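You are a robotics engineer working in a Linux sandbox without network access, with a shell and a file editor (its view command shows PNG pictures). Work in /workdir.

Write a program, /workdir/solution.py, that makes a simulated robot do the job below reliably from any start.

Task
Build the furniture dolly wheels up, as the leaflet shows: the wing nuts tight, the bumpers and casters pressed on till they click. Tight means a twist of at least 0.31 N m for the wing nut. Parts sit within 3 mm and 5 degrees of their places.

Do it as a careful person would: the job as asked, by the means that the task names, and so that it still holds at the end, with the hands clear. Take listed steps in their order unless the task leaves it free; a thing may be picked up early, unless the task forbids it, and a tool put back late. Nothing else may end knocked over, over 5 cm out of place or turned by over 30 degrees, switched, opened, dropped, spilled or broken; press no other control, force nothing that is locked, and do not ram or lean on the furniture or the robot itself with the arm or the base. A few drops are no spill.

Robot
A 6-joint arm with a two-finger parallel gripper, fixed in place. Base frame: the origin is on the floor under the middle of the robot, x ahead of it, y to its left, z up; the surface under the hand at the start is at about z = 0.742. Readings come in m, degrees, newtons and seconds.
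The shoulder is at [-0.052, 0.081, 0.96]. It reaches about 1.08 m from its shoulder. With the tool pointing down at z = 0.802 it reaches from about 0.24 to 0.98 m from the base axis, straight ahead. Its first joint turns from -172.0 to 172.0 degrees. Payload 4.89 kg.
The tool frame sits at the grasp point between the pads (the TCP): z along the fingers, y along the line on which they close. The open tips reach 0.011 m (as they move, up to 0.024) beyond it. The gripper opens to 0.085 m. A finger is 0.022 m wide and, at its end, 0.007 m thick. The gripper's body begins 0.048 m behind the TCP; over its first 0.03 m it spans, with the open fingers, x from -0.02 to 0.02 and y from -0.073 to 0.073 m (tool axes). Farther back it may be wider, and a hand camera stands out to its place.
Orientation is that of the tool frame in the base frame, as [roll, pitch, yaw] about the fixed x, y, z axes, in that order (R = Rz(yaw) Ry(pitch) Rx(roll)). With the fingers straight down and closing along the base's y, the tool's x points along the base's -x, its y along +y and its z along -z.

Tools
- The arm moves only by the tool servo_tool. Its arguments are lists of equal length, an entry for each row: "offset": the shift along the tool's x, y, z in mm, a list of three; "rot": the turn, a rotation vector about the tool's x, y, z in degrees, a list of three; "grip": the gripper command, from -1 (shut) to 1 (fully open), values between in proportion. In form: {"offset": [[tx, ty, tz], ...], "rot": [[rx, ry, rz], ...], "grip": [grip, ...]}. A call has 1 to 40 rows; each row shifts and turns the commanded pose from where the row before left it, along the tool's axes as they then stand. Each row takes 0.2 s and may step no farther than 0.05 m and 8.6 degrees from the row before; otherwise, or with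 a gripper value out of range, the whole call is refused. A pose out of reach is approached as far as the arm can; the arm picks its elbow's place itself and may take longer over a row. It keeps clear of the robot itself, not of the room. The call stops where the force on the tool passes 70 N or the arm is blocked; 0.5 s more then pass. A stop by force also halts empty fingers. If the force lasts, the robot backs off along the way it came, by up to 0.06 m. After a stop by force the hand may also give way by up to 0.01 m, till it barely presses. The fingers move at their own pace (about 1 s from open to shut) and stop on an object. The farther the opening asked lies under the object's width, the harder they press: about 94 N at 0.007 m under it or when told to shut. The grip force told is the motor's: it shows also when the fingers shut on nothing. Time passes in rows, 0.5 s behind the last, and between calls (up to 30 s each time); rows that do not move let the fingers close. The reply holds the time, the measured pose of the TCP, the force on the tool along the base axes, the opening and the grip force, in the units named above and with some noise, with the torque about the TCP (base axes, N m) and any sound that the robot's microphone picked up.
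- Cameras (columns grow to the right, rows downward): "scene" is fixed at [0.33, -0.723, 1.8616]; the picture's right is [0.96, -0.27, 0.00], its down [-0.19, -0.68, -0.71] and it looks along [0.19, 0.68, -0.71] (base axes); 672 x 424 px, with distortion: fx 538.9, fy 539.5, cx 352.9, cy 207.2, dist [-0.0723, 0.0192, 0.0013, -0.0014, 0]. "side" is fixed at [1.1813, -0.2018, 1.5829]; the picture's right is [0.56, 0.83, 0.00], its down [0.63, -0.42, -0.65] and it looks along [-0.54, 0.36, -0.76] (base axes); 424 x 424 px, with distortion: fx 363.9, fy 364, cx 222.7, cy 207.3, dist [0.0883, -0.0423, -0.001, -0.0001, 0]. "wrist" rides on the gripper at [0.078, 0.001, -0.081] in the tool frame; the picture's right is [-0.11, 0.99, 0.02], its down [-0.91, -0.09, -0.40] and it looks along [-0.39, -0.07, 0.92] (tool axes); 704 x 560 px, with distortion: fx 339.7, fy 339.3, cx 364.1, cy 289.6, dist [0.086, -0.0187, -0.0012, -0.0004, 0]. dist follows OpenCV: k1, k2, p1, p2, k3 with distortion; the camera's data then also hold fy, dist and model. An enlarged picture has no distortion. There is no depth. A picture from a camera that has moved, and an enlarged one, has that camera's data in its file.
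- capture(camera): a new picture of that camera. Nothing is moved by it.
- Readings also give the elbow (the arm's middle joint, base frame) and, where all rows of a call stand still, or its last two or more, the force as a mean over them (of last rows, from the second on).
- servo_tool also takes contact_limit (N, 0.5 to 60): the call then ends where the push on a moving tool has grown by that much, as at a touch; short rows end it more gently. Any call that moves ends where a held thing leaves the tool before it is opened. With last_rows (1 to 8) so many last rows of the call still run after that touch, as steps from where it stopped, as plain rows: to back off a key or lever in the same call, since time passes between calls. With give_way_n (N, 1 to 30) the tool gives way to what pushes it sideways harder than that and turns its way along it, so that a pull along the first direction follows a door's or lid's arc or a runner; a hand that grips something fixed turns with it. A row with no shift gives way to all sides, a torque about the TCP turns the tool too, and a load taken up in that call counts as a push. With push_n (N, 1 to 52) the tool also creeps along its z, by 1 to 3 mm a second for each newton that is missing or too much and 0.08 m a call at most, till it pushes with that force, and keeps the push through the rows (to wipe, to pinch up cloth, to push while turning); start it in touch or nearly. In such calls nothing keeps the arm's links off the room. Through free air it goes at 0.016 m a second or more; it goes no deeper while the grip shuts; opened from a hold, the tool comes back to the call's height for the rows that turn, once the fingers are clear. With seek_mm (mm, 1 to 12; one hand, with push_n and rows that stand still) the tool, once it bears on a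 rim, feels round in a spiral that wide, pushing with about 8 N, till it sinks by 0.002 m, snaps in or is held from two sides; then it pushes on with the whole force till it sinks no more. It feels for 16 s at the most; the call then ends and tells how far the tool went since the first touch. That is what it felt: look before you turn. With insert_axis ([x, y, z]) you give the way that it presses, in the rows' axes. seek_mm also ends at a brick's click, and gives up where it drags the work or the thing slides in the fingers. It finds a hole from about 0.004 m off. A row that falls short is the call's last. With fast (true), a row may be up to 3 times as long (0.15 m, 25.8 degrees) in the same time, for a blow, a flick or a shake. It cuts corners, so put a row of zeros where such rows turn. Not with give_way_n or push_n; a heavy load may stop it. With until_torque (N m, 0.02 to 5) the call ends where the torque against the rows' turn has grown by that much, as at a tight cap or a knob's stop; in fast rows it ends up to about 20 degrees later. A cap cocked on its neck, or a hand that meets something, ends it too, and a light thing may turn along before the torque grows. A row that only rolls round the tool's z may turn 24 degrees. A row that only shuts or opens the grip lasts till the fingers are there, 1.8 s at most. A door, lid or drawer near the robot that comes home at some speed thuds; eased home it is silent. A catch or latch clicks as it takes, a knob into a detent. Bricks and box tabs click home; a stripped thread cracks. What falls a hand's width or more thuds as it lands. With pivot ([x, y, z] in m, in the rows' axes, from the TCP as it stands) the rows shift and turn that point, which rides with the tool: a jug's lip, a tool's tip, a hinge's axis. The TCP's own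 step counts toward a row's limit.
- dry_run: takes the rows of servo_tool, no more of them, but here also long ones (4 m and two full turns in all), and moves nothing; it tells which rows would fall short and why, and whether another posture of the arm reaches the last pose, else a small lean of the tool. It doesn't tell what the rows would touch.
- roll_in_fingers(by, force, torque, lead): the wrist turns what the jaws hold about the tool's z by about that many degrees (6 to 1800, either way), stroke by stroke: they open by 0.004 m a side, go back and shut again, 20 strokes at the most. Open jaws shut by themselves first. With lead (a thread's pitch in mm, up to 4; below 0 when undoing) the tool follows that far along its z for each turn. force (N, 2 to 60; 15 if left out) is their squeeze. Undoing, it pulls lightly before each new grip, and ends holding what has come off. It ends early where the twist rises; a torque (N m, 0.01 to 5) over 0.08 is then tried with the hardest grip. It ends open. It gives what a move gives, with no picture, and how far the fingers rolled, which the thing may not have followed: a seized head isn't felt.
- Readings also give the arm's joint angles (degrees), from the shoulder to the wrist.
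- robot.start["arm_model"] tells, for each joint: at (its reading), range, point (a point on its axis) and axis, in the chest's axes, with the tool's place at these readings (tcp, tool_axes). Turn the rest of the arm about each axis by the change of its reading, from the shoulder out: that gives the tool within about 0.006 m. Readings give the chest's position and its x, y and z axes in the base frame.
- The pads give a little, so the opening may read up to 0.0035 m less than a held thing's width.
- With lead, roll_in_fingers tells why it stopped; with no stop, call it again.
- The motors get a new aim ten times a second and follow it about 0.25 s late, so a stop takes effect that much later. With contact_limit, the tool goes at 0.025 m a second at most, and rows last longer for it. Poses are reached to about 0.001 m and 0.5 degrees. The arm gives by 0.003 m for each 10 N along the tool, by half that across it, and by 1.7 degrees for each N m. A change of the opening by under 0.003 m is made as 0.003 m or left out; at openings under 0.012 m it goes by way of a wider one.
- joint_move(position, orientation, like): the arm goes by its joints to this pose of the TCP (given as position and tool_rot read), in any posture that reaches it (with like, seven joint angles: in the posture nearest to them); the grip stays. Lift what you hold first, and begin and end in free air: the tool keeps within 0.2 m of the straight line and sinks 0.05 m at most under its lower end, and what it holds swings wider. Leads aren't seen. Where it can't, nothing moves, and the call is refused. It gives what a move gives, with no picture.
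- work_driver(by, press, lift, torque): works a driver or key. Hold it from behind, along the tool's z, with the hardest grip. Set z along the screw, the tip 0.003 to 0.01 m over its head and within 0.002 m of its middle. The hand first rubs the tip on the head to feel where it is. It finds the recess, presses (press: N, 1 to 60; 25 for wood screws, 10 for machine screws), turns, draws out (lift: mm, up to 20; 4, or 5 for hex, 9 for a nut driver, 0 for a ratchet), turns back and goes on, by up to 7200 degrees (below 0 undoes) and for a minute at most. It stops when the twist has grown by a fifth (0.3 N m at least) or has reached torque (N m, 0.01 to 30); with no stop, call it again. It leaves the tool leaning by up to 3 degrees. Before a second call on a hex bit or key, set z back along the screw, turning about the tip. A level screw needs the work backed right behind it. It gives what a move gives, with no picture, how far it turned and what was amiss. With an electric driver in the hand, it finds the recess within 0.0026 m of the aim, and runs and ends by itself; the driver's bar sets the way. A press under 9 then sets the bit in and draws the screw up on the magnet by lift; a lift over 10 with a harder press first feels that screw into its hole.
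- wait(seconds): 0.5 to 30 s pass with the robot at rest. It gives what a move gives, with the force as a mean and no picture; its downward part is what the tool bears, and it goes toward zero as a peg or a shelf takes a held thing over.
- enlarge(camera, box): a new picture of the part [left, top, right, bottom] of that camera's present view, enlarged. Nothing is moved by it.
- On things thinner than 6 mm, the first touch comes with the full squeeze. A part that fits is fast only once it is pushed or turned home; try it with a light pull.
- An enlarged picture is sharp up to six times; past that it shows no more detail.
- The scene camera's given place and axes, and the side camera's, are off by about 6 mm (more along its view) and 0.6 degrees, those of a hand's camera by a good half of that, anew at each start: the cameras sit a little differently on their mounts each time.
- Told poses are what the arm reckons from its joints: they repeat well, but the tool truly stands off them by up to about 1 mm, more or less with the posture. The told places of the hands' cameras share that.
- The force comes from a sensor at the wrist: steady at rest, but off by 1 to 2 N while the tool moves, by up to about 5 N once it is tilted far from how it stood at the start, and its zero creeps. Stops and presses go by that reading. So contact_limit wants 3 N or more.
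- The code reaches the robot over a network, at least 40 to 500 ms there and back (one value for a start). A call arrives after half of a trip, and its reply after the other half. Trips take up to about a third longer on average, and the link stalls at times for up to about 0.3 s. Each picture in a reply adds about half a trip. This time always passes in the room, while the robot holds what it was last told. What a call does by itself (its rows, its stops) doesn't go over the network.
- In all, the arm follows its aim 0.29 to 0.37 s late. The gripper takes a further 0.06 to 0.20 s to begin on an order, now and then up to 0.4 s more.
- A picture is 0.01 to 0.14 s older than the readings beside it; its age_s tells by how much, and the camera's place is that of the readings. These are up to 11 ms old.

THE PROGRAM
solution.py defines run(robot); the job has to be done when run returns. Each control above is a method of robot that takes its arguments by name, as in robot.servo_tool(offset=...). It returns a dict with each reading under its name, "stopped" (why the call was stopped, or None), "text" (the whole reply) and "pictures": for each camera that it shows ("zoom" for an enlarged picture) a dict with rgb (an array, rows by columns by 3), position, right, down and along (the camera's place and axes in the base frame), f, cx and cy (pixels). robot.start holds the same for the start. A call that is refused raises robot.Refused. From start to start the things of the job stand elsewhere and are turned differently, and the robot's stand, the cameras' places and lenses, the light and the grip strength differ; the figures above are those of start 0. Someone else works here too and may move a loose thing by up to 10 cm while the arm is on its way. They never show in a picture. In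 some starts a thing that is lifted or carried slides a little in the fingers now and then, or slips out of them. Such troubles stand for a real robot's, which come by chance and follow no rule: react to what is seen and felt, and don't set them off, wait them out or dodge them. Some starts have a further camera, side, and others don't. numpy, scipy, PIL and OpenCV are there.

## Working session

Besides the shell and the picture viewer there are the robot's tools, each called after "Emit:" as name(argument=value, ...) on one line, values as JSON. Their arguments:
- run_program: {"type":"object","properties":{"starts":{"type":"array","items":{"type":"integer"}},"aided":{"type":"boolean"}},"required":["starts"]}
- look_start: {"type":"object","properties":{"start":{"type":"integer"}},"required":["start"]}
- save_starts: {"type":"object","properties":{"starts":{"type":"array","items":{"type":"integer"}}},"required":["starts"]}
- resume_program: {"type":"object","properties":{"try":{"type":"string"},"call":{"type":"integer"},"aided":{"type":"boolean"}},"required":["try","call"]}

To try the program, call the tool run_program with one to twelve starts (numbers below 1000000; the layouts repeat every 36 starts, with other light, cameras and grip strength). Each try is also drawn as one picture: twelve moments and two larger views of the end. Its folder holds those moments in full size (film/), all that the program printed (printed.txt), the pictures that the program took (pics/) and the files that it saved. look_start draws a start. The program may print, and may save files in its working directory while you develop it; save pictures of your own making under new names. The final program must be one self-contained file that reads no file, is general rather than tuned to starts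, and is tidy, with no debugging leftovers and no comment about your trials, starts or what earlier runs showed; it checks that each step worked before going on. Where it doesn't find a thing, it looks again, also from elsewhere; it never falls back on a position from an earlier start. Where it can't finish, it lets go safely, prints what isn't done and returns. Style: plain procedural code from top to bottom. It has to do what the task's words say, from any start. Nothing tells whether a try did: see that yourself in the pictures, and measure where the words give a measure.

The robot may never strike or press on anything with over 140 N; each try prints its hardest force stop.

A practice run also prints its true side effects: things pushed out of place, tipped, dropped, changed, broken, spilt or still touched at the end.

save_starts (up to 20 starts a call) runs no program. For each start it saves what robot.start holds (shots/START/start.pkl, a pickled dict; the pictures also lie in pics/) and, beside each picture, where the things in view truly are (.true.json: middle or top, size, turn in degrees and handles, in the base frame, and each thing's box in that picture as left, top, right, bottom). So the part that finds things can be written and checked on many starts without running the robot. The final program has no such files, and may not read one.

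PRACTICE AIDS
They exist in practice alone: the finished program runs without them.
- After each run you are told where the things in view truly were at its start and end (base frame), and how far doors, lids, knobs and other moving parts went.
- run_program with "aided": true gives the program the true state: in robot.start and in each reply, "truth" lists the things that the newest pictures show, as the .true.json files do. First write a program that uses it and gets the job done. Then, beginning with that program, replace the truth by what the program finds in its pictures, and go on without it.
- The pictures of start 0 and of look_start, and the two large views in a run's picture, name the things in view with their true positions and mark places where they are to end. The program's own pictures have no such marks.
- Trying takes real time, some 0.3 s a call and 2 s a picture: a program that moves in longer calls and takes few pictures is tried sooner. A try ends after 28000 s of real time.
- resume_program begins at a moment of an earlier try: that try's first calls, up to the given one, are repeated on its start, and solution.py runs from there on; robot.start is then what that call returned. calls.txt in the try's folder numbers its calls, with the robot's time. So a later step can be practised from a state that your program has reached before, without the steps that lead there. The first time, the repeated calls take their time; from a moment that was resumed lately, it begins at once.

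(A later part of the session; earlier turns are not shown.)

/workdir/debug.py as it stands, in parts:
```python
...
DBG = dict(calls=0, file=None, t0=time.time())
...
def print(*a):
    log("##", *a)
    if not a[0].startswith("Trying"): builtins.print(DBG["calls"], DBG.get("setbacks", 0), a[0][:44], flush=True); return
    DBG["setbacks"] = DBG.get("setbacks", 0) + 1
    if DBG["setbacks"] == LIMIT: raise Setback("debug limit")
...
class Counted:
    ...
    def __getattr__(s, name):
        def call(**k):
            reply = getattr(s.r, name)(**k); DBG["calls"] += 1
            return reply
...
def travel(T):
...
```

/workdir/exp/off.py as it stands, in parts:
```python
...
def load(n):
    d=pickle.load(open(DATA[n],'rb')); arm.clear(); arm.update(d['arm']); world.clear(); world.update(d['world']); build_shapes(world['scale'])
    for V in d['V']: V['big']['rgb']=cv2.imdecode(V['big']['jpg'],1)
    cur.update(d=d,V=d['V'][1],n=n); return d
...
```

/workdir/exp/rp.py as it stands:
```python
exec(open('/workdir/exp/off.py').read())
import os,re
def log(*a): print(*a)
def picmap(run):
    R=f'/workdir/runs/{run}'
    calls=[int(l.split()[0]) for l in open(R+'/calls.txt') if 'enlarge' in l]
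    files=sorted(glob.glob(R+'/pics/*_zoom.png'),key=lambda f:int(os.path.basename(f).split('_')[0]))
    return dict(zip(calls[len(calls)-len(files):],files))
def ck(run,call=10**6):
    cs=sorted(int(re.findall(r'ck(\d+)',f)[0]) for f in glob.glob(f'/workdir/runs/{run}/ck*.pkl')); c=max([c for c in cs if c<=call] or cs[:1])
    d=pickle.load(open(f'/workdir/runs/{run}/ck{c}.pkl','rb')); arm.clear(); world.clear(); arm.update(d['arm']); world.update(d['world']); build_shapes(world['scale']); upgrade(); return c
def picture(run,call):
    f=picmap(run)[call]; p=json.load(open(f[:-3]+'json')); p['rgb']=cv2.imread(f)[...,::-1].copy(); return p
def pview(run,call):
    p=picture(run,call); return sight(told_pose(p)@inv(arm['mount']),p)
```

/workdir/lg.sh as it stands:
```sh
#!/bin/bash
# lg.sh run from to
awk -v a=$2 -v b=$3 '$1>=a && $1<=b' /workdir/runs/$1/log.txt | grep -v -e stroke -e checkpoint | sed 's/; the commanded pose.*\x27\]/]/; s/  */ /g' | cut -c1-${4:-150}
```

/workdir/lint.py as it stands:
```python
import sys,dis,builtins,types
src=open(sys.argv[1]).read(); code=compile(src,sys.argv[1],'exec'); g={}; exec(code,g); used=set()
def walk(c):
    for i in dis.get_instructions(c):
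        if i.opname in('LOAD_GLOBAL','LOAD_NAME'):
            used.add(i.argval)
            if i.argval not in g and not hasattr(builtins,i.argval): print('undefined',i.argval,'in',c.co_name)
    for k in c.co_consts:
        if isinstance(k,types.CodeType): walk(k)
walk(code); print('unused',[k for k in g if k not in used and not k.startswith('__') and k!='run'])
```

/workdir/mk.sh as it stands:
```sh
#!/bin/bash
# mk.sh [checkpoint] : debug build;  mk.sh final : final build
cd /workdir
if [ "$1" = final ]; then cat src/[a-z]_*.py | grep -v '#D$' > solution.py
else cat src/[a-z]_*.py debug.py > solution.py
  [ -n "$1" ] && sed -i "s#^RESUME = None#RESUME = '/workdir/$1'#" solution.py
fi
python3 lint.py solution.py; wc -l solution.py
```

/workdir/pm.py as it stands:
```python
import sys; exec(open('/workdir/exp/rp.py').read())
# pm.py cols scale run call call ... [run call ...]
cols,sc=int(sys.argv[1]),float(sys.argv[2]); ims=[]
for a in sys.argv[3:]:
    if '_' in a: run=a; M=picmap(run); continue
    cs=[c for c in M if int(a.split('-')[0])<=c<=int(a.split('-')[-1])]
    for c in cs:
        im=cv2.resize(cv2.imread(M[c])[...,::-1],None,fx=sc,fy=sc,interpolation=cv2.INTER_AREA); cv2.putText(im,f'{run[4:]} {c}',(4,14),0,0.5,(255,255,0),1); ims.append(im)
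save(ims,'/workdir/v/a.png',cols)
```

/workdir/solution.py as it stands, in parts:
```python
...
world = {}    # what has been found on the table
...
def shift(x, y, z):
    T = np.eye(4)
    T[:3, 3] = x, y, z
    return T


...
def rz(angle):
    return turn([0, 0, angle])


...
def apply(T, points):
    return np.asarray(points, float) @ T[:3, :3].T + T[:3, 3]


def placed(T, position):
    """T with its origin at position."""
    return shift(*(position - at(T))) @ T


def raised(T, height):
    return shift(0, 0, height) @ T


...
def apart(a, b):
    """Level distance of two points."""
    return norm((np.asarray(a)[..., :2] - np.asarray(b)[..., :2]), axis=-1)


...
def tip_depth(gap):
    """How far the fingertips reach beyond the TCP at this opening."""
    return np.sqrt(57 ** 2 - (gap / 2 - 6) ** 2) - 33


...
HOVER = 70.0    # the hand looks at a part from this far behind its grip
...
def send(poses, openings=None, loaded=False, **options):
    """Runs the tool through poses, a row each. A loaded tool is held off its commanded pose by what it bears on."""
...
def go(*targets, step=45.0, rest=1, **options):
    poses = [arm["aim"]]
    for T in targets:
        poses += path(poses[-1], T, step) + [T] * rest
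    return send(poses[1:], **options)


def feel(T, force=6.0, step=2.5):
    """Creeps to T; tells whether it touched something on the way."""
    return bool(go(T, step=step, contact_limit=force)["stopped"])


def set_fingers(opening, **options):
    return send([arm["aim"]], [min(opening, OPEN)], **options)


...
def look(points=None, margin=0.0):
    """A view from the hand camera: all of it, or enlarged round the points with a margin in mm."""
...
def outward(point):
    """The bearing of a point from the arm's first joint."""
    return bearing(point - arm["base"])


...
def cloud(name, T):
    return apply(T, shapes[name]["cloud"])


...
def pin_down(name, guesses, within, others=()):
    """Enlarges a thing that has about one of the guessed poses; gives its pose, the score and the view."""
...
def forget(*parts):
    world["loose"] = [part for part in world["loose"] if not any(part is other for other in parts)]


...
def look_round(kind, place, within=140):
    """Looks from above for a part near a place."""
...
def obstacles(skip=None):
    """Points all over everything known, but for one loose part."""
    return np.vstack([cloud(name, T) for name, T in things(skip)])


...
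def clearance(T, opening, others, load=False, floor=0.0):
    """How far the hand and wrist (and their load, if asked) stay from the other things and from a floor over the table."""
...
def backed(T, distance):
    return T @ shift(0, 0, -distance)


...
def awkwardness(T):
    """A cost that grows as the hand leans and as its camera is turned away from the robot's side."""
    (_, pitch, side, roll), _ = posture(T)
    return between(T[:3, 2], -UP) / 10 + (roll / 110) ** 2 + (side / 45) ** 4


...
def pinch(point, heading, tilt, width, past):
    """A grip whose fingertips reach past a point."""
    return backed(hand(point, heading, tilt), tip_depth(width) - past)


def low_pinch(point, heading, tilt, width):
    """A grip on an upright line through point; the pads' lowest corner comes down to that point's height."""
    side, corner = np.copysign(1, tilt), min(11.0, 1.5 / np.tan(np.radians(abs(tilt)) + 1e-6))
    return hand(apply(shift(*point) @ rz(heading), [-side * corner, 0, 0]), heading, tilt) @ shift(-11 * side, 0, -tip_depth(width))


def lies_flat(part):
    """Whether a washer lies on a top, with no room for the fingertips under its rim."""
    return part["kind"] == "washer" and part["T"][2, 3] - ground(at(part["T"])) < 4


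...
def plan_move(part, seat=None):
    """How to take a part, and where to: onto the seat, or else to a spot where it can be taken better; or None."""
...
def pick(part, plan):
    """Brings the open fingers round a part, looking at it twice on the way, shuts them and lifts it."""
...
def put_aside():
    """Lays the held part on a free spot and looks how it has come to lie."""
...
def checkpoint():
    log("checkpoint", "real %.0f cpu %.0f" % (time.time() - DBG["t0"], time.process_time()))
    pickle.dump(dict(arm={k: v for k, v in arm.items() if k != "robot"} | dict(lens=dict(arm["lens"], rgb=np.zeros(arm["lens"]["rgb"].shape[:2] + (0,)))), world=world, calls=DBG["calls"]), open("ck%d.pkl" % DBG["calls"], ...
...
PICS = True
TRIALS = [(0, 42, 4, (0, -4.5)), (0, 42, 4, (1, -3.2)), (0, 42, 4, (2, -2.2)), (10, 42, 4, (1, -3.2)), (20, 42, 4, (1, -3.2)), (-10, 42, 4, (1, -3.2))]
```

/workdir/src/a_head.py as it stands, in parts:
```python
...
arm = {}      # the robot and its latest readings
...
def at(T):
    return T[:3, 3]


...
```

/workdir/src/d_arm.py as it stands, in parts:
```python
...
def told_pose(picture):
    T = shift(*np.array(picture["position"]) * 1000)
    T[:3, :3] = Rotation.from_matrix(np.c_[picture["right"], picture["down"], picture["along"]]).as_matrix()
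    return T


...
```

```bash
cd /workdir && cat > exp/t14.py <<'EOF'
exec(open('/workdir/exp/rp.py').read())
for run in ('029_start8','030_start8'):
    ck(run); pm=picmap(run); out=[]
    T=[(int(l.split()[0]),float(l.split()[-1])) for l in open(f'runs/{run}/log.txt') if 'TRIAL' in l]
    for c,sc in T:
        p=json.load(open(pm[c][:-3]+'json')); tool=told_pose(p)@inv(arm['mount'])
        out.append('%d %s %.2f (%.0f %.0f)'%(c,'OK' if sc>.8 else '--',np.degrees(tool[2,1]),*at(tool)[:2]))
    print(run,' | '.join(out))
EOF
python3 exp/t14.py; python3 pm.py 4 0.55 032_start8 560-575 621-635
```

```text
029_start8 571 -- 0.10 (504 549) | 586 -- 0.12 (504 548) | 601 OK 0.12 (504 548) | 616 -- 0.19 (503 548) | 631 OK 0.24 (504 548) | 646 OK 0.11 (504 548) | 661 OK 0.07 (508 555) | 676 OK 0.07 (508 553) | 691 -- 0.13 (508 553) | 706 OK -0.00 (507 553) | 721 OK 0.01 (510 555) | 736 OK -0.00 (516 563) | 751 OK 0.12 (504 548) | 766 OK 0.11 (504 549) | 781 OK 0.08 (503 548) | 796 OK 0.18 (503 548) | 811 -- 0.13 (504 548) | 826 OK 0.07 (503 549) | 841 OK 0.07 (509 554) | 856 OK 0.08 (508 554) | 871 OK -0.02 (507 553) | 886 OK 0.02 (507 553) | 901 OK 0.07 (509 556) | 916 OK 0.02 (515 561) | 931 -- 0.15 (503 548) | 946 -- 0.06 (504 548) | 961 -- 0.14 (504 548) | 976 -- 0.18 (503 548) | 991 -- 0.19 (504 549) | 1006 -- 0.05 (504 548) | 1021 -- 0.09 (508 554) | 1036 -- 0.06 (508 554) | 1051 -- 0.14 (508 553) | 1066 -- 0.04 (507 553) | 1081 -- 0.06 (510 555) | 1096 -- 0.03 (503 549) | 1111 -- 0.10 (504 548) | 1126 -- 0.15 (504 548) | 1141 -- 0.08 (504 548) | 1156 -- 0.15 (503 548) | 1171 -- 0.22 (504 549) | 1186 -- 0.10 (504 548) | 1201 -- 0.11 (509 553) | 1216 -- 0.13 (509 554) | 1231 -- 0.07 (507 553) | 1246 -- 0.04 (508 553) | 1261 -- 0.05 (509 555) | 1276 -- 0.04 (497 542)
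030_start8 571 -- -0.14 (503 553) | 586 -- -0.18 (503 553) | 601 -- 0.10 (502 553) | 616 -- -0.11 (503 553) | 631 -- -0.05 (503 552) | 646 -- 0.01 (504 551) | 661 OK 0.06 (504 552) | 676 OK 0.03 (503 551) | 691 OK 0.01 (504 551) | 706 OK 0.05 (504 551) | 721 OK 0.10 (505 550) | 736 -- 0.08 (505 550) | 751 OK 0.01 (505 550) | 766 -- 0.03 (506 550) | 781 OK 0.16 (506 550) | 796 OK 0.20 (506 549) | 811 -- 0.20 (506 550) | 826 OK 0.13 (506 549) | 841 OK 0.10 (507 549) | 856 OK -0.12 (507 549) | 871 -- 0.07 (507 549) | 886 OK -0.08 (508 549) | 901 OK 0.03 (508 549) | 916 OK -0.03 (509 549) | 931 -- 0.02 (509 548)Traceback (most recent call last):
  File "/workdir/pm.py", line 9, in <module>
    save(ims,'/workdir/v/a.png',cols)
    ~~~~^^^^^^^^^^^^^^^^^^^^^^^^^^^^^
  File "<string>", line 30, in save
ValueError: max() iterable argument is empty
```

View /workdir/v/a.png

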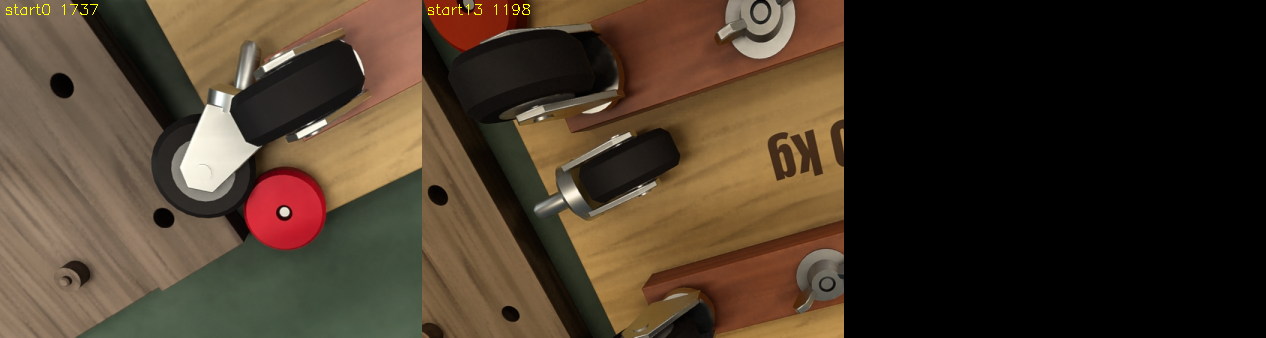

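```bash
cd /workdir && cat pm.py; ls runs/032_start8/pics | head -5;  ls runs/032_start8/pics | wc -l; grep -c enlarge runs/032_start8/calls.txt; grep -h "gripped washer" runs/02[17]_*/log.txt | awk '{printf "%.1f/%.0f ", $5-$6, $7}'; echo; grep -h "check grip" runs/027_start8/log.txt | sed -n 7,10p; df -h /workdir | tail -1
```

```text
import sys; exec(open('/workdir/exp/rp.py').read())
# pm.py cols scale run call call ... [run call ...]
cols,sc=int(sys.argv[1]),float(sys.argv[2]); ims=[]
for a in sys.argv[3:]:
    if '_' in a: run=a; M=picmap(run); continue
    cs=[c for c in M if int(a.split('-')[0])<=c<=int(a.split('-')[-1])]
    for c in cs:
        im=cv2.resize(cv2.imread(M[c])[...,::-1],None,fx=sc,fy=sc,interpolation=cv2.INTER_AREA); cv2.putText(im,f'{run[4:]} {c}',(4,14),0,0.5,(255,255,0),1); ims.append(im)
save(ims,'/workdir/v/a.png',cols)
1005_zoom.json
1005_zoom.png
1010_zoom.json
1010_zoom.png
1012_zoom.json
72
380
-0.1/43 -1.8/29 -2.5/26 -2.2/30 -0.5/24 -0.2/29 -0.2/26 -0.5/23 -0.3/36 -2.3/20 -2.3/20 -2.3/20 -6.3/0 -5.9/0 -5.9/0 -5.9/0 -6.3/0 -6.3/0 -2.5/19 -0.5/19 -0.1/23 -0.1/23 -1.5/19 -0.8/20 -1.2/20 -0.0/20 -0.5/22 -0.2/24 -1.6/19 -0.5/20 -0.1/28 -0.4/26 -0.4/25 -1.0/20 -0.5/27 -0.3/27 -2.1/18 -0.3/28 -0.7/62 -2.4/40 -1.1/50 -0.7/53 -0.1/54 -0.1/55 -0.1/60 -1.3/44 -0.3/42 -1.2/35 -0.3/48 -0.3/43 -2.4/33 -1.5/49 -1.5/51 -1.1/51 -2.0/32 -2.4/23 -1.0/35 -2.4/27 -0.6/35 -6.1/0 -5.7/0 -5.7/0 -6.1/0 -6.1/0 -5.7/0 -6.1/0 -6.1/0 -6.1/0 -5.7/0 -6.5/0 -6.1/0 -6.1/0 -6.5/0 -0.5/27 -1.0/17 -1.9/18 -0.3/28 -2.6/18 -0.3/28 
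/dev/vda        252G   14G   68G  17% /
```

```bash
cd /workdir && ./lg.sh 031_start7 330 476 130 | grep -e plan -e '##' -e FORCED; ls runs/031_start7/*.pkl | xargs -n1 basename | tr '\n' ' '; python3 - <<'EOF'
exec(open('/workdir/exp/rp.py').read())
print(list(picmap('032_start8')))
EOF
```

```text
360 443s plan batten [-244. -100. 0.] 36.96 11.05 0.03 [77. 0. -0. 20.] [ 51. 0. 0. -79.]
382 471s plan batten [-341. -143. 0.] 36.96 11.05 0.09 [86. 0. -0. 34.] [ 53. 0. 0. -77.]
404 500s plan washer [ 365. -100. 18.] 27.72 12.52 0.0 [ 6. 0. 0. -4.] [55. 0. 0. -1.]
414 518s FORCED washer [-13.3 69.7 101. ]
414 518s ## Trying again: forced drop washer.
419 524s ## Trying again: the washer is not on its place.
431 538s plan washer [50. 40. 39.] 27.72 6.07 3.6 [ 46. -36. 1. 1.] [ 55. -36. -0. -0.]
441 553s ## Trying again: the fingers did not shut on the washer.
448 563s plan washer [49. 17. 17.] 27.72 6.76 5.2 [ 46. -20. 0. 1.] [ 55. -20. -0. -1.]
458 578s ## Trying again: the fingers did not shut on the washer.
466 586s plan washer [48. 17. 17.] 27.72 5.1 4.95 [47. 36. -1. 2.] [54. 36. 1. -1.]
476 603s ## Trying again: the fingers did not shut on the washer.
ck159.pkl ck170.pkl ck175.pkl ck188.pkl ck211.pkl ck244.pkl ck277.pkl ck309.pkl ck327.pkl ck360.pkl ck382.pkl ck404.pkl ck415.pkl ck420.pkl ck443.pkl ck460.pkl ck478.pkl ck498.pkl ck511.pkl ck523.pkl ck544.pkl ck566.pkl ck571.pkl ck592.pkl ck597.pkl ck614.pkl ck636.pkl ck641.pkl ck658.pkl ck680.pkl ck685.pkl ck706.pkl ck711.pkl ck732.pkl ck737.pkl ck758.pkl ck763.pkl ck784.pkl ck789.pkl ck807.pkl ck826.pkl ck857.pkl ck873.pkl ck892.pkl ck912.pkl [924, 929, 931, 933, 935, 938, 944, 949, 951, 953, 955, 958, 964, 969, 971, 973, 975, 978, 984, 989, 991, 993, 995, 998, 1004, 1009, 1011, 1013, 1015, 1018, 1024, 1029, 1031, 1033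, 1035, 1038]
```

```bash
cd /workdir && cat > exp/w3.py <<'EOF'


def build():
    part = sorted([p for p in world["loose"] if p["kind"] == "washer"], key=lambda p: apart(at(p["T"]), arm["base"]))[0]
    pick(part, plan_move(part)); put_aside(); checkpoint()
    part = [p for p in world["loose"] if lies_flat(p)][0]
    width = 30 * world["scale"]; home = at(part["T"]).copy(); heading = outward(home)
    log("HOME", home, np.sort(apart(obstacles(part), home))[0])
    def GG(tilt):
        p = at(part["T"])
        return low_pinch(p, heading, tilt, width + 8) if tilt else pinch(p, heading, 0, width + 8, 0)
    def see():
        T, sc, _ = pin_down("washer", [part["T"]], 12); d = at(T) - at(part["T"]); part["T"] = T
        return d
    for tilt in (0, 20, 42, 55, -40):
        set_fingers(width + 8)
        go(backed(GG(0), HOVER)); see()
        G = GG(tilt)
        if clearance(raised(G, 3), width + 8, obstacles(part)) < 1: log("TRIAL skip", tilt); continue
        go(raised(G, 40), raised(G, 6)); send([arm["aim"]] * 3); zero = arm["force"][2]; see()
        feel(raised(G, -5), 4, 1.5)
        base = arm["aim"]; rec = []
        for d in (-4, -2, 0, 1, 2):
            send([raised(base, d)] * 3, loaded=True); rec.append("%.2f:%.1f" % (arm["T"][2, 3] - G[2, 3], arm["force"][2] - zero))
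            if d == -2: look(cloud("washer", part["T"]), 9); z0 = arm["T"][2, 3]
        log("TRIAL touch", tilt, *rec)
        off = arm["T"][2, 3] - arm["aim"][2, 3]; see(); side = 1; rec = []
        for h in (1.8, 1.4, 1.0, 0.6, 0.3, 0, -1):
            P = placed(G, np.r_[at(GG(tilt))[:2], z0 + h - off])
            send([P] * 2, loaded=True)
            send([P @ shift(0, side * y, 0) for y in (2, 4, 5, 6, 7, 8, 9, 9)], loaded=True); real = arm["T"][2, 3] - z0
            send([raised(P @ shift(0, side * 4, 0), 2)] * 2, loaded=True)
            rec.append("%.2f:%.1f" % (real, side * see() @ G[:3, 1])); side = -side
        log("TRIAL push", tilt, *rec)
        go(raised(arm["aim"], 50))
EOF
./mk.sh runs/031_start7/ck404.pkl && cat exp/w3.py >> solution.py
```

```text
unused []
1910 solution.py
```

Emit:
resume_program(try="031_start7", call=404)

```text
start 7: the program ran to its end; ended at 645 s after 115 calls; force stops 0; side effects: none; picture: runs/033_start7/film.png
truly, at the start (base frame, m): caster batten middle [0.07, 0.645, 0.749], turned 57.0 degrees; caster batten middle [-0.025, 0.692, 0.749], turned 52.0 degrees; washer middle [0.462, 0.178, 0.757], turned -53.0 degrees; washer middle [0.505, 0.239, 0.757], turned -47.0 degrees; washer middle [0.548, 0.299, 0.757], turned 141.0 degrees; washer middle [0.591, 0.359, 0.757], turned -41.0 degrees; corner bumper middle [-0.126, 0.665, 0.745], turned -60.0 degrees; wing nut middle [0.732, 0.371, 0.748], turned -174.0 degrees; caster middle [0.213, 0.347, 0.752], turned 145.0 degrees; corner bumper middle [-0.124, 0.766, 0.745], turned 126.0 degrees; wing nut middle [0.684, 0.198, 0.748], turned 1.0 degrees; caster middle [0.45, 0.278, 0.773], turned -35.0 degrees; corner bumper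 middle [-0.017, 0.889, 0.745], turned 22.0 degrees; wing nut middle [0.62, 0.559, 0.748], turned -4.0 degrees; caster middle [0.741, 0.274, 0.752], turned -159.0 degrees; corner bumper middle [0.09, 0.92, 0.745], turned 158.0 degrees
truly, at the end (base frame, m): caster batten middle [0.347, 0.56, 0.766], turned 130.0 degrees; caster batten middle [0.259, 0.486, 0.766], turned 130.0 degrees; washer middle [0.655, 0.43, 0.738], turned -33.0 degrees; washer middle [0.505, 0.239, 0.757], turned -47.0 degrees; washer middle [0.548, 0.299, 0.757], turned 141.0 degrees; washer middle [0.591, 0.359, 0.757], turned -41.0 degrees; corner bumper middle [0.12, 0.581, 0.762], turned 43.0 degrees; wing nut middle [0.732, 0.371, 0.748], turned -174.0 degrees; caster middle [0.213, 0.347, 0.752], turned 145.0 degrees; corner bumper middle [0.487, 0.464, 0.762], turned 76.0 degrees; wing nut middle [0.684, 0.198, 0.748], turned 1.0 degrees; caster middle [0.45, 0.278, 0.773], turned -35.0 degrees; corner bumper middle [0.329, 0.332, 0.762], turned -38.0 degrees; wing nut middle [0.62, 0.559, 0.748], turned -4.0 degrees; caster middle [0.741, 0.274, 0.752], turned -159.0 degrees; corner bumper middle [0.277, 0.713, 0.762], turned 147.0 degrees
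519 0 Not done: 4 x washer, 4 x nut, 4 x caster.
```

```bash
cd /workdir && grep -h -e TRIAL -e HOME -e checkpoint runs/033_start7/log.txt | cut -c1-150; python3 - <<'EOF'
exec(open('/workdir/exp/rp.py').read())
print(list(picmap('033_start7')))
EOF
```

```text
422 527s checkpoint real 305 cpu 2
422 527s HOME [655.6 427.  737.2] 61.58
435 544s TRIAL touch 0 0.30:8.0 0.40:4.7 0.50:0.8 1.50:0.0 2.70:-0.1
464 579s TRIAL push 0 1.80:0.1 1.50:2.8 1.30:3.0 0.50:3.8 0.50:4.0 0.10:3.3 -0.10:4.0
478 596s TRIAL touch 20 0.31:7.7 0.41:4.3 0.41:0.7 1.51:-0.2 2.51:-0.3
507 631s TRIAL push 20 1.90:0.3 0.60:3.4 0.80:3.6 0.30:3.4 0.40:4.0 0.00:3.5 -0.20:3.7
511 635s TRIAL skip 42
514 638s TRIAL skip 55
517 640s TRIAL skip -40
519 645s checkpoint real 383 cpu 3
[404, 407, 409, 412, 420, 421, 422, 425, 428, 432, 436, 440, 444, 448, 452, 456, 460, 464, 468, 471, 475, 479, 483, 487, 491, 495, 499, 503, 507, 511, 514, 517]
```

```bash
cd /workdir && cat > exp/w4.py <<'EOF'


def build():
    part = [p for p in world["loose"] if lies_flat(p)][0]
    width = 30 * world["scale"]; home = at(part["T"]).copy(); rng = np.random.default_rng(1)
    def GG(heading, tilt, x=0):
        p = at(part["T"]) + apply(rz(heading), [x, 0, 0])
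        return low_pinch(p, heading, tilt, width - 2) if tilt else pinch(p, heading, 0, width - 2, 0)
    def see():
        T, sc, _ = pin_down("washer", [part["T"]], 25); d = at(T) - at(part["T"])
        if sc > 0.6: part["T"] = T
        return norm(d), sc
    set_fingers(width + 8); go(raised(GG(outward(home), 0), 50))
    z0 = {}
    for tilt, x, h, steps in TRIALS:
        heading = outward(home) + rng.uniform(-22, 22)
        go(raised(GG(heading, tilt, x), 25)); moved, sc = see()
        if sc < 0.6: log("TRIAL lost"); break
        G = GG(heading, tilt, x)
        if tilt not in z0:
            go(raised(G, 5)); feel(raised(G, -5), 4, 1.5); send([raised(arm["aim"], -1.5)] * 3, loaded=True)
            z0[tilt] = arm["T"][2, 3] - G[2, 3] + (tip_depth(width - 2) - tip_depth(arm["gap"])) * np.cos(np.radians(tilt))
            go(raised(G, 5), loaded=True)
        P = raised(G, z0[tilt] + h)
        go(raised(P, 1.5 - min(h, 0)), rest=2, loaded=True)
        send([shift(*at(P) - at(arm["T"])) @ arm["aim"]] * 2, loaded=True)
        rec = ["h%.1f" % (arm["T"][2, 3] - G[2, 3] - z0[tilt])]
        def snap(): rec.append("%.1f/%.0f/%.0f/%.1f" % (arm["gap"] - width, arm["squeeze"], arm["force"][2], arm["T"][2, 3] - G[2, 3] - z0[tilt]))
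        for st in steps: set_fingers(max(width + st, 0), loaded=True); snap()
        if PICS: look(cloud("washer", part["T"]), 7)
        base = arm["aim"]
        send([raised(base, z) for z in (1, 2, 4, 6, 8, 8, 8, 8)], loaded=True)
        ok = arm["gap"] > width - 3.2 and arm["squeeze"] > 1
        log("TRIAL", tilt, x, h, steps, "%.0f" % (heading - outward(home)), "mv%.1f" % moved, *rec, "%.1f/%.0f" % (arm["gap"] - width, arm["squeeze"]), "OK" if ok else "--")
        if ok: go(raised(G, z0[tilt] + 1.2), loaded=True)
        set_fingers(width + 8, loaded=True)
EOF
./mk.sh runs/033_start7/ck422.pkl && cat exp/w4.py >> solution.py && echo 'PICS = False; TRIALS = [(t, 0, h, st) for t in (0, 20) for h in (0.2, -0.8) for st in ((-4,), (-6.5,)) for k in range(5)]' >> solution.py
```

```text
unused []
1910 solution.py
```

Emit:
resume_program(try="033_start7", call=422)

```text
start 7: the program ran to its end; ended at 763 s after 170 calls; force stops 1, the hardest at 70 N; side effects: none; picture: runs/034_start7/film.png
truly, at the start (base frame, m): caster batten middle [0.07, 0.645, 0.749], turned 57.0 degrees; caster batten middle [-0.025, 0.692, 0.749], turned 52.0 degrees; washer middle [0.462, 0.178, 0.757], turned -53.0 degrees; washer middle [0.505, 0.239, 0.757], turned -47.0 degrees; washer middle [0.548, 0.299, 0.757], turned 141.0 degrees; washer middle [0.591, 0.359, 0.757], turned -41.0 degrees; corner bumper middle [-0.126, 0.665, 0.745], turned -60.0 degrees; wing nut middle [0.732, 0.371, 0.748], turned -174.0 degrees; caster middle [0.213, 0.347, 0.752], turned 145.0 degrees; corner bumper middle [-0.124, 0.766, 0.745], turned 126.0 degrees; wing nut middle [0.684, 0.198, 0.748], turned 1.0 degrees; caster middle [0.45, 0.278, 0.773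], turned -35.0 degrees; corner bumper middle [-0.017, 0.889, 0.745], turned 22.0 degrees; wing nut middle [0.62, 0.559, 0.748], turned -4.0 degrees; caster middle [0.741, 0.274, 0.752], turned -159.0 degrees; corner bumper middle [0.09, 0.92, 0.745], turned 158.0 degrees
truly, at the end (base frame, m): caster batten middle [0.347, 0.56, 0.766], turned 130.0 degrees; caster batten middle [0.259, 0.486, 0.766], turned 130.0 degrees; washer middle [0.676, 0.398, 0.738], turned -30.0 degrees; washer middle [0.505, 0.239, 0.757], turned -47.0 degrees; washer middle [0.548, 0.299, 0.757], turned 141.0 degrees; washer middle [0.591, 0.359, 0.757], turned -41.0 degrees; corner bumper middle [0.12, 0.581, 0.762], turned 43.0 degrees; wing nut middle [0.732, 0.371, 0.748], turned -174.0 degrees; caster middle [0.213, 0.347, 0.752], turned 145.0 degrees; corner bumper middle [0.487, 0.464, 0.762], turned 76.0 degrees; wing nut middle [0.684, 0.198, 0.748], turned 1.0 degrees; caster middle [0.45, 0.278, 0.773], turned -35.0 degrees; corner bumper middle [0.329, 0.332, 0.762], turned -38.0 degrees; wing nut middle [0.62, 0.559, 0.748], turned -4.0 degrees; caster middle [0.741, 0.274, 0.752], turned -159.0 degrees; corner bumper middle [0.277, 0.713, 0.762], turned 147.0 degrees
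592 0 Not done: 4 x washer, 4 x nut, 4 x caster.
```

```bash
cd /workdir && grep -h -e TRIAL runs/034_start7/log.txt | cut -d' ' -f4- | cut -c1-150; tail -1 runs/034_start7/log.txt
```

```text
0 0 0.2 (-4,) 1 mv0.4 h0.1 -4.0/0/3/1.8 -4.0/0 --
0 0 0.2 (-4,) 20 mv1.4 h-0.0 -4.0/0/3/1.7 -4.0/0 --
0 0 0.2 (-4,) -16 mv0.6 h0.3 -4.0/0/3/1.7 -4.0/0 --
0 0 0.2 (-4,) 20 mv0.3 h-0.0 -4.0/0/3/1.9 -4.0/0 --
0 0 0.2 (-4,) -8 mv0.7 h0.2 -4.0/0/2/1.7 -4.0/0 --
0 0 0.2 (-6.5,) -3 mv0.8 h-0.0 -6.5/0/4/1.8 -6.1/0 --
0 0 0.2 (-6.5,) 14 mv0.8 h-0.0 -6.5/0/4/1.9 -6.5/0 --
0 0 0.2 (-6.5,) -4 mv4.8 h0.3 -7.7/0/3/2.1 -7.7/0 --
0 0 0.2 (-6.5,) 2 mv0.9 h0.4 -7.0/0/3/2.0 -7.0/0 --
0 0 0.2 (-6.5,) -21 mv0.7 h-0.0 -7.0/0/3/1.9 -7.0/0 --
0 0 -0.8 (-4,) 11 mv0.2 h-0.5 -3.8/0/4/1.5 -3.8/0 --
0 0 -0.8 (-4,) 2 mv0.2 h-0.6 -3.8/0/4/1.5 -3.8/0 --
0 0 -0.8 (-4,) -7 mv0.4 h-0.3 -3.8/0/3/1.2 -3.8/0 --
0 0 -0.8 (-4,) 13 mv0.6 h-0.9 -3.8/0/5/1.5 -3.8/0 --
0 0 -0.8 (-4,) -9 mv2.3 h-0.8 -12.5/0/3/2.3 -4.0/0 --
0 0 -0.8 (-6.5,) -2 mv2.1 h-0.8 -7.0/0/3/2.2 -7.0/0 --
0 0 -0.8 (-6.5,) -16 mv0.4 h-0.7 -7.0/0/4/1.9 -7.0/0 --
0 0 -0.8 (-6.5,) -4 mv0.6 h-0.7 -7.0/0/4/2.1 -7.0/0 --
0 0 -0.8 (-6.5,) -13 mv0.6 h-0.6 -7.0/0/4/2.0 -7.0/0 --
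0 0 -0.8 (-6.5,) -10 mv0.7 h-0.0 -7.0/1/3/2.0 -7.0/0 --
20 0 0.2 (-4,) 11 mv0.3 h0.5 -3.8/0/0/0.9 -3.8/0 --
20 0 0.2 (-4,) -10 mv0.7 h1.2 -2.4/7/-0/0.4 -0.6/1 OK
lost
592 762s checkpoint real 172 cpu 2
```

```bash
cd /workdir && python3 - <<'EOF'
import json,glob
d=json.load(open(glob.glob('shots/7/pics/*scene.true.json')[0]))
print([t for t in d['things'] if 'washer' in str(t)][0])
EOF
cat > exp/w5.py <<'EOF'


def build():
    part = [p for p in world["loose"] if lies_flat(p)][0]
    width = 30 * world["scale"]; home = at(part["T"]).copy(); rng = np.random.default_rng(1)
    def GG(heading, tilt, x=0, p=None):
        p = (at(part["T"]) if p is None else p) + apply(rz(heading), [x, 0, 0])
        return low_pinch(p, heading, tilt, width - 2) if tilt else pinch(p, heading, 0, width - 2, 0)
    def see():
        for within in (12, 60):
            T, sc, _ = pin_down("washer", [part["T"]], within); d = at(T) - at(part["T"])
            if sc > 0.6: part["T"] = T; break
        return norm(d), sc
    def yaw():
        ts = [t for t in DBG["reply"].get("truth", []) if t["name"] == "washer"]
        t = min(ts, key=lambda t: apart(np.array(t["centre"]) * 1000, at(part["T"])))
        return t.get("turn", t.get("yaw"))
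    set_fingers(width + 8); go(raised(GG(outward(home), 0), 50))
    for tilt, x, delta, down, steps in TRIALS:
        moved, sc = see()
        if sc < 0.6: log("TRIAL lost"); break
        y = yaw(); others = obstacles(part)
        hs = [h for h in y + delta + np.arange(0, 360, 45) if clearance(raised(GG(h, tilt, x), 6), width + 8, others) > 4]
        if not hs: log("TRIAL skip", tilt); continue
        heading = min(hs, key=lambda h: awkwardness(GG(h, tilt, x)))
        travel(raised(GG(heading, tilt, x), 32)); see()
        G = GG(heading, tilt, x)
        go(raised(G, 5), rest=2); feel(raised(G, -5), 4, 1.5); base = arm["aim"]
        send([raised(base, -down)] * 3, loaded=True); z0 = arm["T"][2, 3]
        rec = []
        def snap(): rec.append("%.1f/%.0f/%.1f" % (arm["gap"] - width, arm["squeeze"], arm["T"][2, 3] - z0))
        for st in steps: set_fingers(max(width + st, 0), loaded=True)
        snap()
        send([raised(base, z) for z in (0, 1, 2, 4, 6, 8, 8, 8, 8)], loaded=True)
        ok = arm["gap"] > width - 3.2 and arm["squeeze"] > 1
        log("TRIAL", tilt, x, delta, down, "y%.0f" % y, "mv%.1f" % moved, "z%.1f" % (z0 - G[2, 3]), *rec, "%.1f/%.0f" % (arm["gap"] - width, arm["squeeze"]), "OK" if ok else "--")
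        if ok: feel(raised(GG(heading, tilt, x, home), 2), 5)
        set_fingers(width + 8, loaded=True); go(raised(G, 32))
EOF
sed -i 's/reply = getattr(s.r, name)(\*\*k); DBG\["calls"\] += 1/reply = DBG["reply"] = getattr(s.r, name)(**k); DBG["calls"] += 1/' debug.py
./mk.sh runs/033_start7/ck422.pkl && cat exp/w5.py >> solution.py && echo 'TRIALS = [(t, 0, d, 3, (0.5, -4)) for t in (36, 55) for d in (0, 0, 4, -4, 8, -8, 12, -12, 17, -17, 22)]' >> solution.py
```

```text
{'name': 'washer', 'centre': [0.462, 0.178, 0.757], 'size': [0.028, 0.028, 0.002], 'yaw': -53.0, 'tilt': 0, 'foot_top_z': [0.756, 0.758], 'box': [439, 155, 448, 162]}
unused []
1910 solution.py
```

Emit:
resume_program(try="033_start7", call=422, aided=true)

```text
start 7: the program ran to its end; ended at 661 s after 87 calls; force stops 0; side effects: none; picture: runs/035_start7/film.png
truly, at the start (base frame, m): caster batten middle [0.07, 0.645, 0.749], turned 57.0 degrees; caster batten middle [-0.025, 0.692, 0.749], turned 52.0 degrees; washer middle [0.462, 0.178, 0.757], turned -53.0 degrees; washer middle [0.505, 0.239, 0.757], turned -47.0 degrees; washer middle [0.548, 0.299, 0.757], turned 141.0 degrees; washer middle [0.591, 0.359, 0.757], turned -41.0 degrees; corner bumper middle [-0.126, 0.665, 0.745], turned -60.0 degrees; wing nut middle [0.732, 0.371, 0.748], turned -174.0 degrees; caster middle [0.213, 0.347, 0.752], turned 145.0 degrees; corner bumper middle [-0.124, 0.766, 0.745], turned 126.0 degrees; wing nut middle [0.684, 0.198, 0.748], turned 1.0 degrees; caster middle [0.45, 0.278, 0.773], turned -35.0 degrees; corner bumper middle [-0.017, 0.889, 0.745], turned 22.0 degrees; wing nut middle [0.62, 0.559, 0.748], turned -4.0 degrees; caster middle [0.741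, 0.274, 0.752], turned -159.0 degrees; corner bumper middle [0.09, 0.92, 0.745], turned 158.0 degrees
truly, at the end (base frame, m): caster batten middle [0.347, 0.56, 0.766], turned 130.0 degrees; caster batten middle [0.259, 0.486, 0.766], turned 130.0 degrees; washer middle [0.657, 0.427, 0.738], turned -22.0 degrees; washer middle [0.505, 0.239, 0.757], turned -47.0 degrees; washer middle [0.548, 0.299, 0.757], turned 141.0 degrees; washer middle [0.591, 0.359, 0.757], turned -41.0 degrees; corner bumper middle [0.12, 0.581, 0.762], turned 43.0 degrees; wing nut middle [0.732, 0.371, 0.748], turned -174.0 degrees; caster middle [0.213, 0.347, 0.752], turned 145.0 degrees; corner bumper middle [0.487, 0.464, 0.762], turned 76.0 degrees; wing nut middle [0.684, 0.198, 0.748], turned 1.0 degrees; caster middle [0.45, 0.278, 0.773], turned -35.0 degrees; corner bumper middle [0.329, 0.332, 0.762], turned -38.0 degrees; wing nut middle [0.62, 0.559, 0.748], turned -4.0 degrees; caster middle [0.741, 0.274, 0.752], turned -159.0 degrees; corner bumper middle [0.277, 0.713, 0.762], turned 147.0 degrees
509 0 Not done: 4 x washer, 4 x nut, 4 x caster.
```

```bash
cd /workdir && grep -h -e TRIAL runs/035_start7/log.txt | cut -d' ' -f4- | cut -c1-150; tail -1 runs/035_start7/log.txt
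```

```text
36 0 0 3 y-41 mv0.2 z-0.2 -4.0/0/0.8 -4.0/0 --
36 0 0 3 y-37 mv23.3 z-0.2 -4.0/0/0.8 -3.8/0 --
36 0 4 3 y-37 mv7.0 z-0.2 -6.1/2/0.8 -3.8/0 --
36 0 -4 3 y-36 mv7.5 z-0.7 -3.8/0/0.7 -3.8/0 --
36 0 8 3 y-40 mv15.5 z-0.2 -1.7/20/0.8 -5.6/0 --
36 0 -8 3 y-56 mv5.8 z-0.4 -4.0/0/0.5 -4.0/0 --
36 0 12 3 y-21 mv27.1 z-0.7 -1.7/19/1.0 -1.7/18 OK
lost
509 661s checkpoint real 97 cpu 2
```

```bash
cd /workdir && python3 - <<'EOF'
s=open('exp/w5.py').read()
s=s.replace("""        if ok: feel(raised(GG(heading, tilt, x, home), 2), 5)
        set_fingers(width + 8, loaded=True); go(raised(G, 32))""","""        if ok: go(raised(GG(heading, tilt, x, home), 9)); feel(raised(GG(heading, tilt, x, home), 2), 5); part["T"] = placed(part["T"], home)
        set_fingers(width + 8, loaded=True); go(raised(arm["aim"], 50))""")
s=s.replace("""        for st in steps: set_fingers(max(width + st, 0), loaded=True)
        snap()
""","""        for st in steps:
            set_fingers(max(width + st, 0), loaded=True); snap()
            if PICS: look(cloud("washer", part["T"]), 9); log("PIC")
""")
s=s.replace("""        if sc < 0.6: log("TRIAL lost"); break""","""        if sc < 0.6:
            forget(part); look_round("washer", at(part["T"])); part = [p for p in world["loose"] if lies_flat(p)][0]; see(); set_fingers(width + 8)""")
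open('exp/w5.py','w').write(s)
EOF
./mk.sh runs/033_start7/ck422.pkl && cat exp/w5.py >> solution.py && echo 'PICS = True; TRIALS = [(t, 0, d, 3, (0.5, -4)) for t in (36, 55) for d in (22.5, 22.5, 18, 27, 13, 32, 8, 37, 0)]' >> solution.py
```

```text
unused []
1910 solution.py
```

Emit:
resume_program(try="033_start7", call=422, aided=true)

```text
start 7: the program ran to its end; ended at 707 s after 138 calls; force stops 0; side effects: none; picture: runs/036_start7/film.png
truly, at the start (base frame, m): caster batten middle [0.07, 0.645, 0.749], turned 57.0 degrees; caster batten middle [-0.025, 0.692, 0.749], turned 52.0 degrees; washer middle [0.462, 0.178, 0.757], turned -53.0 degrees; washer middle [0.505, 0.239, 0.757], turned -47.0 degrees; washer middle [0.548, 0.299, 0.757], turned 141.0 degrees; washer middle [0.591, 0.359, 0.757], turned -41.0 degrees; corner bumper middle [-0.126, 0.665, 0.745], turned -60.0 degrees; wing nut middle [0.732, 0.371, 0.748], turned -174.0 degrees; caster middle [0.213, 0.347, 0.752], turned 145.0 degrees; corner bumper middle [-0.124, 0.766, 0.745], turned 126.0 degrees; wing nut middle [0.684, 0.198, 0.748], turned 1.0 degrees; caster middle [0.45, 0.278, 0.773], turned -35.0 degrees; corner bumper middle [-0.017, 0.889, 0.745], turned 22.0 degrees; wing nut middle [0.62, 0.559, 0.748], turned -4.0 degrees; caster middle [0.741, 0.274, 0.752], turned -159.0 degrees; corner bumper middle [0.09, 0.92, 0.745], turned 158.0 degrees
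truly, at the end (base frame, m): caster batten middle [0.347, 0.56, 0.766], turned 130.0 degrees; caster batten middle [0.259, 0.486, 0.766], turned 130.0 degrees; washer middle [0.663, 0.438, 0.738], turned -39.0 degrees; washer middle [0.505, 0.239, 0.757], turned -47.0 degrees; washer middle [0.548, 0.299, 0.757], turned 141.0 degrees; washer middle [0.591, 0.359, 0.757], turned -41.0 degrees; corner bumper middle [0.12, 0.581, 0.762], turned 43.0 degrees; wing nut middle [0.732, 0.371, 0.748], turned -174.0 degrees; caster middle [0.213, 0.347, 0.752], turned 145.0 degrees; corner bumper middle [0.487, 0.464, 0.762], turned 76.0 degrees; wing nut middle [0.684, 0.198, 0.748], turned 1.0 degrees; caster middle [0.45, 0.278, 0.773], turned -35.0 degrees; corner bumper middle [0.329, 0.332, 0.762], turned -38.0 degrees; wing nut middle [0.62, 0.559, 0.748], turned -4.0 degrees; caster middle [0.741, 0.274, 0.752], turned -159.0 degrees; corner bumper middle [0.277, 0.713, 0.762], turned 147.0 degrees
560 0 Not done: 4 x washer, 4 x nut, 4 x caster.
```

```bash
cd /workdir && grep -h -e TRIAL runs/036_start7/log.txt | cut -d' ' -f1,4- | cut -c1-150; tail -1 runs/036_start7/log.txt;  python3 pm.py 6 0.42 036_start7 $(grep -h PIC runs/036_start7/log.txt | cut -d' ' -f1 | awk 'NR%2==0')
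```

```text
435 36 0 22.5 3 y-41 mv0.3 z-0.4 0.6/0/0.2 -2.2/16/0.6 -2.2/16 OK
450 36 0 22.5 3 y-41 mv1.0 z-0.5 0.6/0/0.5 4.3/5/0.3 -2.2/17 OK
465 36 0 18 3 y-43 mv0.3 z-0.1 0.6/0/0.5 -2.2/20/0.6 -2.2/20 OK
480 36 0 27 3 y-43 mv0.7 z-0.4 0.6/0/0.5 -2.2/23/0.7 -2.2/22 OK
495 36 0 13 3 y-43 mv0.8 z-0.1 1.1/0/0.4 -1.7/14/0.7 -4.9/0 --
508 36 0 32 3 y-45 mv0.7 z-0.8 1.1/0/0.5 -1.7/19/0.9 -5.6/0 --
521 36 0 8 3 y-38 mv3.0 z-0.2 1.5/0/0.5 -1.7/18/0.9 -5.6/0 --
534 36 0 37 3 y-43 mv1.7 z-0.1 0.6/0/0.5 -4.0/0/2.5 -4.0/0 --
547 36 0 0 3 y-39 mv2.3 z-0.3 0.6/0/0.6 -6.1/3/1.0 -4.0/0 --
550 skip 55
551 skip 55
552 skip 55
553 skip 55
554 skip 55
555 skip 55
556 skip 55
557 skip 55
558 skip 55
560 707s checkpoint real 157 cpu 3
```

View /workdir/v/a.png

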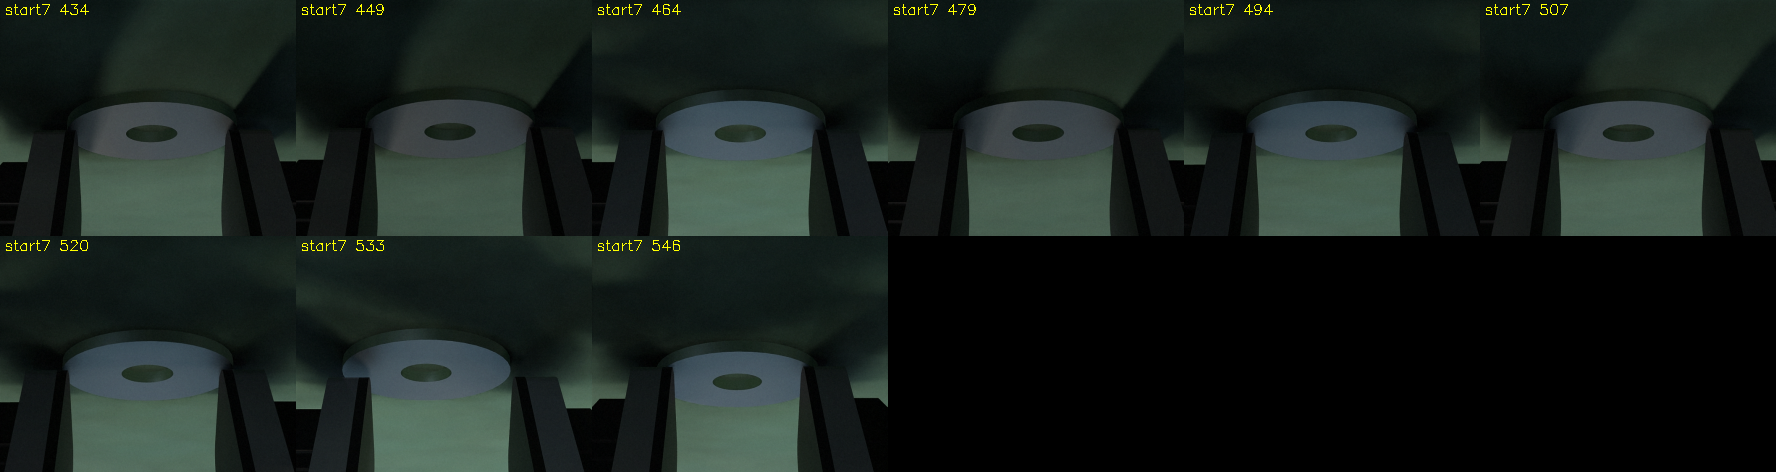

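```bash
cd /workdir && ./mk.sh runs/033_start7/ck422.pkl && cat exp/w5.py >> solution.py && echo 'PICS = False; TRIALS = [(t, x, 22.5 + d, dn, st) for t, x, dn, st in ((36, 0, 0, (-4,)), (46, 0, 0, (-4,)), (20, 0, 0, (-4,)), (8, 0, 0, (-4,)), (-30, 0, 0, (-4,)), (40, 2.5, 0, (-4,)), (40, -2.5, 0, (-4,)), (40, 0, 0, (-2.8,))) for d in (0, 4, -4, 7, -7, 11, -11)]' >> solution.py
```

```text
unused []
1910 solution.py
```

Emit:
resume_program(try="033_start7", call=422, aided=true)

```text
start 7: the program ran to its end; ended at 606 s after 50 calls; force stops 0; side effects: none; picture: runs/037_start7/film.png
truly, at the start (base frame, m): caster batten middle [0.07, 0.645, 0.749], turned 57.0 degrees; caster batten middle [-0.025, 0.692, 0.749], turned 52.0 degrees; washer middle [0.462, 0.178, 0.757], turned -53.0 degrees; washer middle [0.505, 0.239, 0.757], turned -47.0 degrees; washer middle [0.548, 0.299, 0.757], turned 141.0 degrees; washer middle [0.591, 0.359, 0.757], turned -41.0 degrees; corner bumper middle [-0.126, 0.665, 0.745], turned -60.0 degrees; wing nut middle [0.732, 0.371, 0.748], turned -174.0 degrees; caster middle [0.213, 0.347, 0.752], turned 145.0 degrees; corner bumper middle [-0.124, 0.766, 0.745], turned 126.0 degrees; wing nut middle [0.684, 0.198, 0.748], turned 1.0 degrees; caster middle [0.45, 0.278, 0.773], turned -35.0 degrees; corner bumper middle [-0.017, 0.889, 0.745], turned 22.0 degrees; wing nut middle [0.62, 0.559, 0.748], turned -4.0 degrees; caster middle [0.741, 0.274, 0.752], turned -159.0 degrees; corner bumper middle [0.09, 0.92, 0.745], turned 158.0 degrees
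truly, at the end (base frame, m): caster batten middle [0.347, 0.56, 0.766], turned 130.0 degrees; caster batten middle [0.259, 0.486, 0.766], turned 130.0 degrees; washer middle [0.657, 0.432, 0.738], turned -43.0 degrees; washer middle [0.505, 0.239, 0.757], turned -47.0 degrees; washer middle [0.548, 0.299, 0.757], turned 141.0 degrees; washer middle [0.591, 0.359, 0.757], turned -41.0 degrees; corner bumper middle [0.12, 0.581, 0.762], turned 43.0 degrees; wing nut middle [0.732, 0.371, 0.748], turned -174.0 degrees; caster middle [0.213, 0.347, 0.752], turned 145.0 degrees; corner bumper middle [0.487, 0.464, 0.762], turned 76.0 degrees; wing nut middle [0.684, 0.198, 0.748], turned 1.0 degrees; caster middle [0.45, 0.278, 0.773], turned -35.0 degrees; corner bumper middle [0.329, 0.332, 0.762], turned -38.0 degrees; wing nut middle [0.62, 0.559, 0.748], turned -4.0 degrees; caster middle [0.741, 0.274, 0.752], turned -159.0 degrees; corner bumper middle [0.277, 0.713, 0.762], turned 147.0 degrees
469 0 Giving up: the arm was stopped on its way.
472 0 Not done: 4 x washer, 4 x nut, 4 x caster.
```

```bash
cd /workdir && grep -h -e TRIAL runs/037_start7/log.txt | awk '{k=$4" "$5" "$7; if (k!=p || n==7) {printf "\n%s: ", k; n=0}; p=k; n++; printf "%s %d %s %s %s | ", $9, $6-22.5, $(NF-2), $(NF-1), $NF}'; tail -1 runs/037_start7/log.txt
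```

```text
36 0 0: mv0.2 0 -2.2/17/0.5 -2.2/17 OK | mv0.7 4 -2.2/19/0.8 -2.2/19 OK | mv0.1 -4 -2.2/18/1.0 -2.2/19 OK | mv1.0 7 -2.2/17/0.7 -2.2/17 OK | 472 606s checkpoint real 62 cpu 1
```

```bash
cd /workdir && ./lg.sh 037_start7 462 472 260
```

```text
468 596s TRIAL 36 0 29.5 0 y-40 mv1.0 z-0.4 -2.2/17/0.7 -2.2/17 OK
469 598s ! ['stopped in row 2: the held thing left the tool] [648.3 427.9 771.9] [ 0.2 0.2 -1.4]
469 598s ## Giving up: the arm was stopped on its way.
472 606s ## Not done: 4 x washer, 4 x nut, 4 x caster.
```

```bash
cd /workdir && sed -i 's/if ok: go(raised(GG(heading, tilt, x, home), 9));/if ok: log("DROP", bool(go(raised(GG(heading, tilt, x, home), 9), contact_limit=30)["stopped"]));/' exp/w5.py && ./mk.sh runs/033_start7/ck422.pkl && cat exp/w5.py >> solution.py && echo 'PICS = False; TRIALS = [(t, x, 22.5 + d, dn, st) for t, x, dn, st in ((46, 0, 0, (-4,)), (20, 0, 0, (-4,)), (8, 0, 0, (-4,)), (-30, 0, 0, (-4,)), (40, 2.5, 0, (-4,)), (40, -2.5, 0, (-4,)), (40, 0, 0, (-2.8,)), (36, 0, 0, (-6,))) for d in (0, 4, -4, 7, -7, 11, -11)]' >> solution.py
```

```text
unused []
1910 solution.py
```

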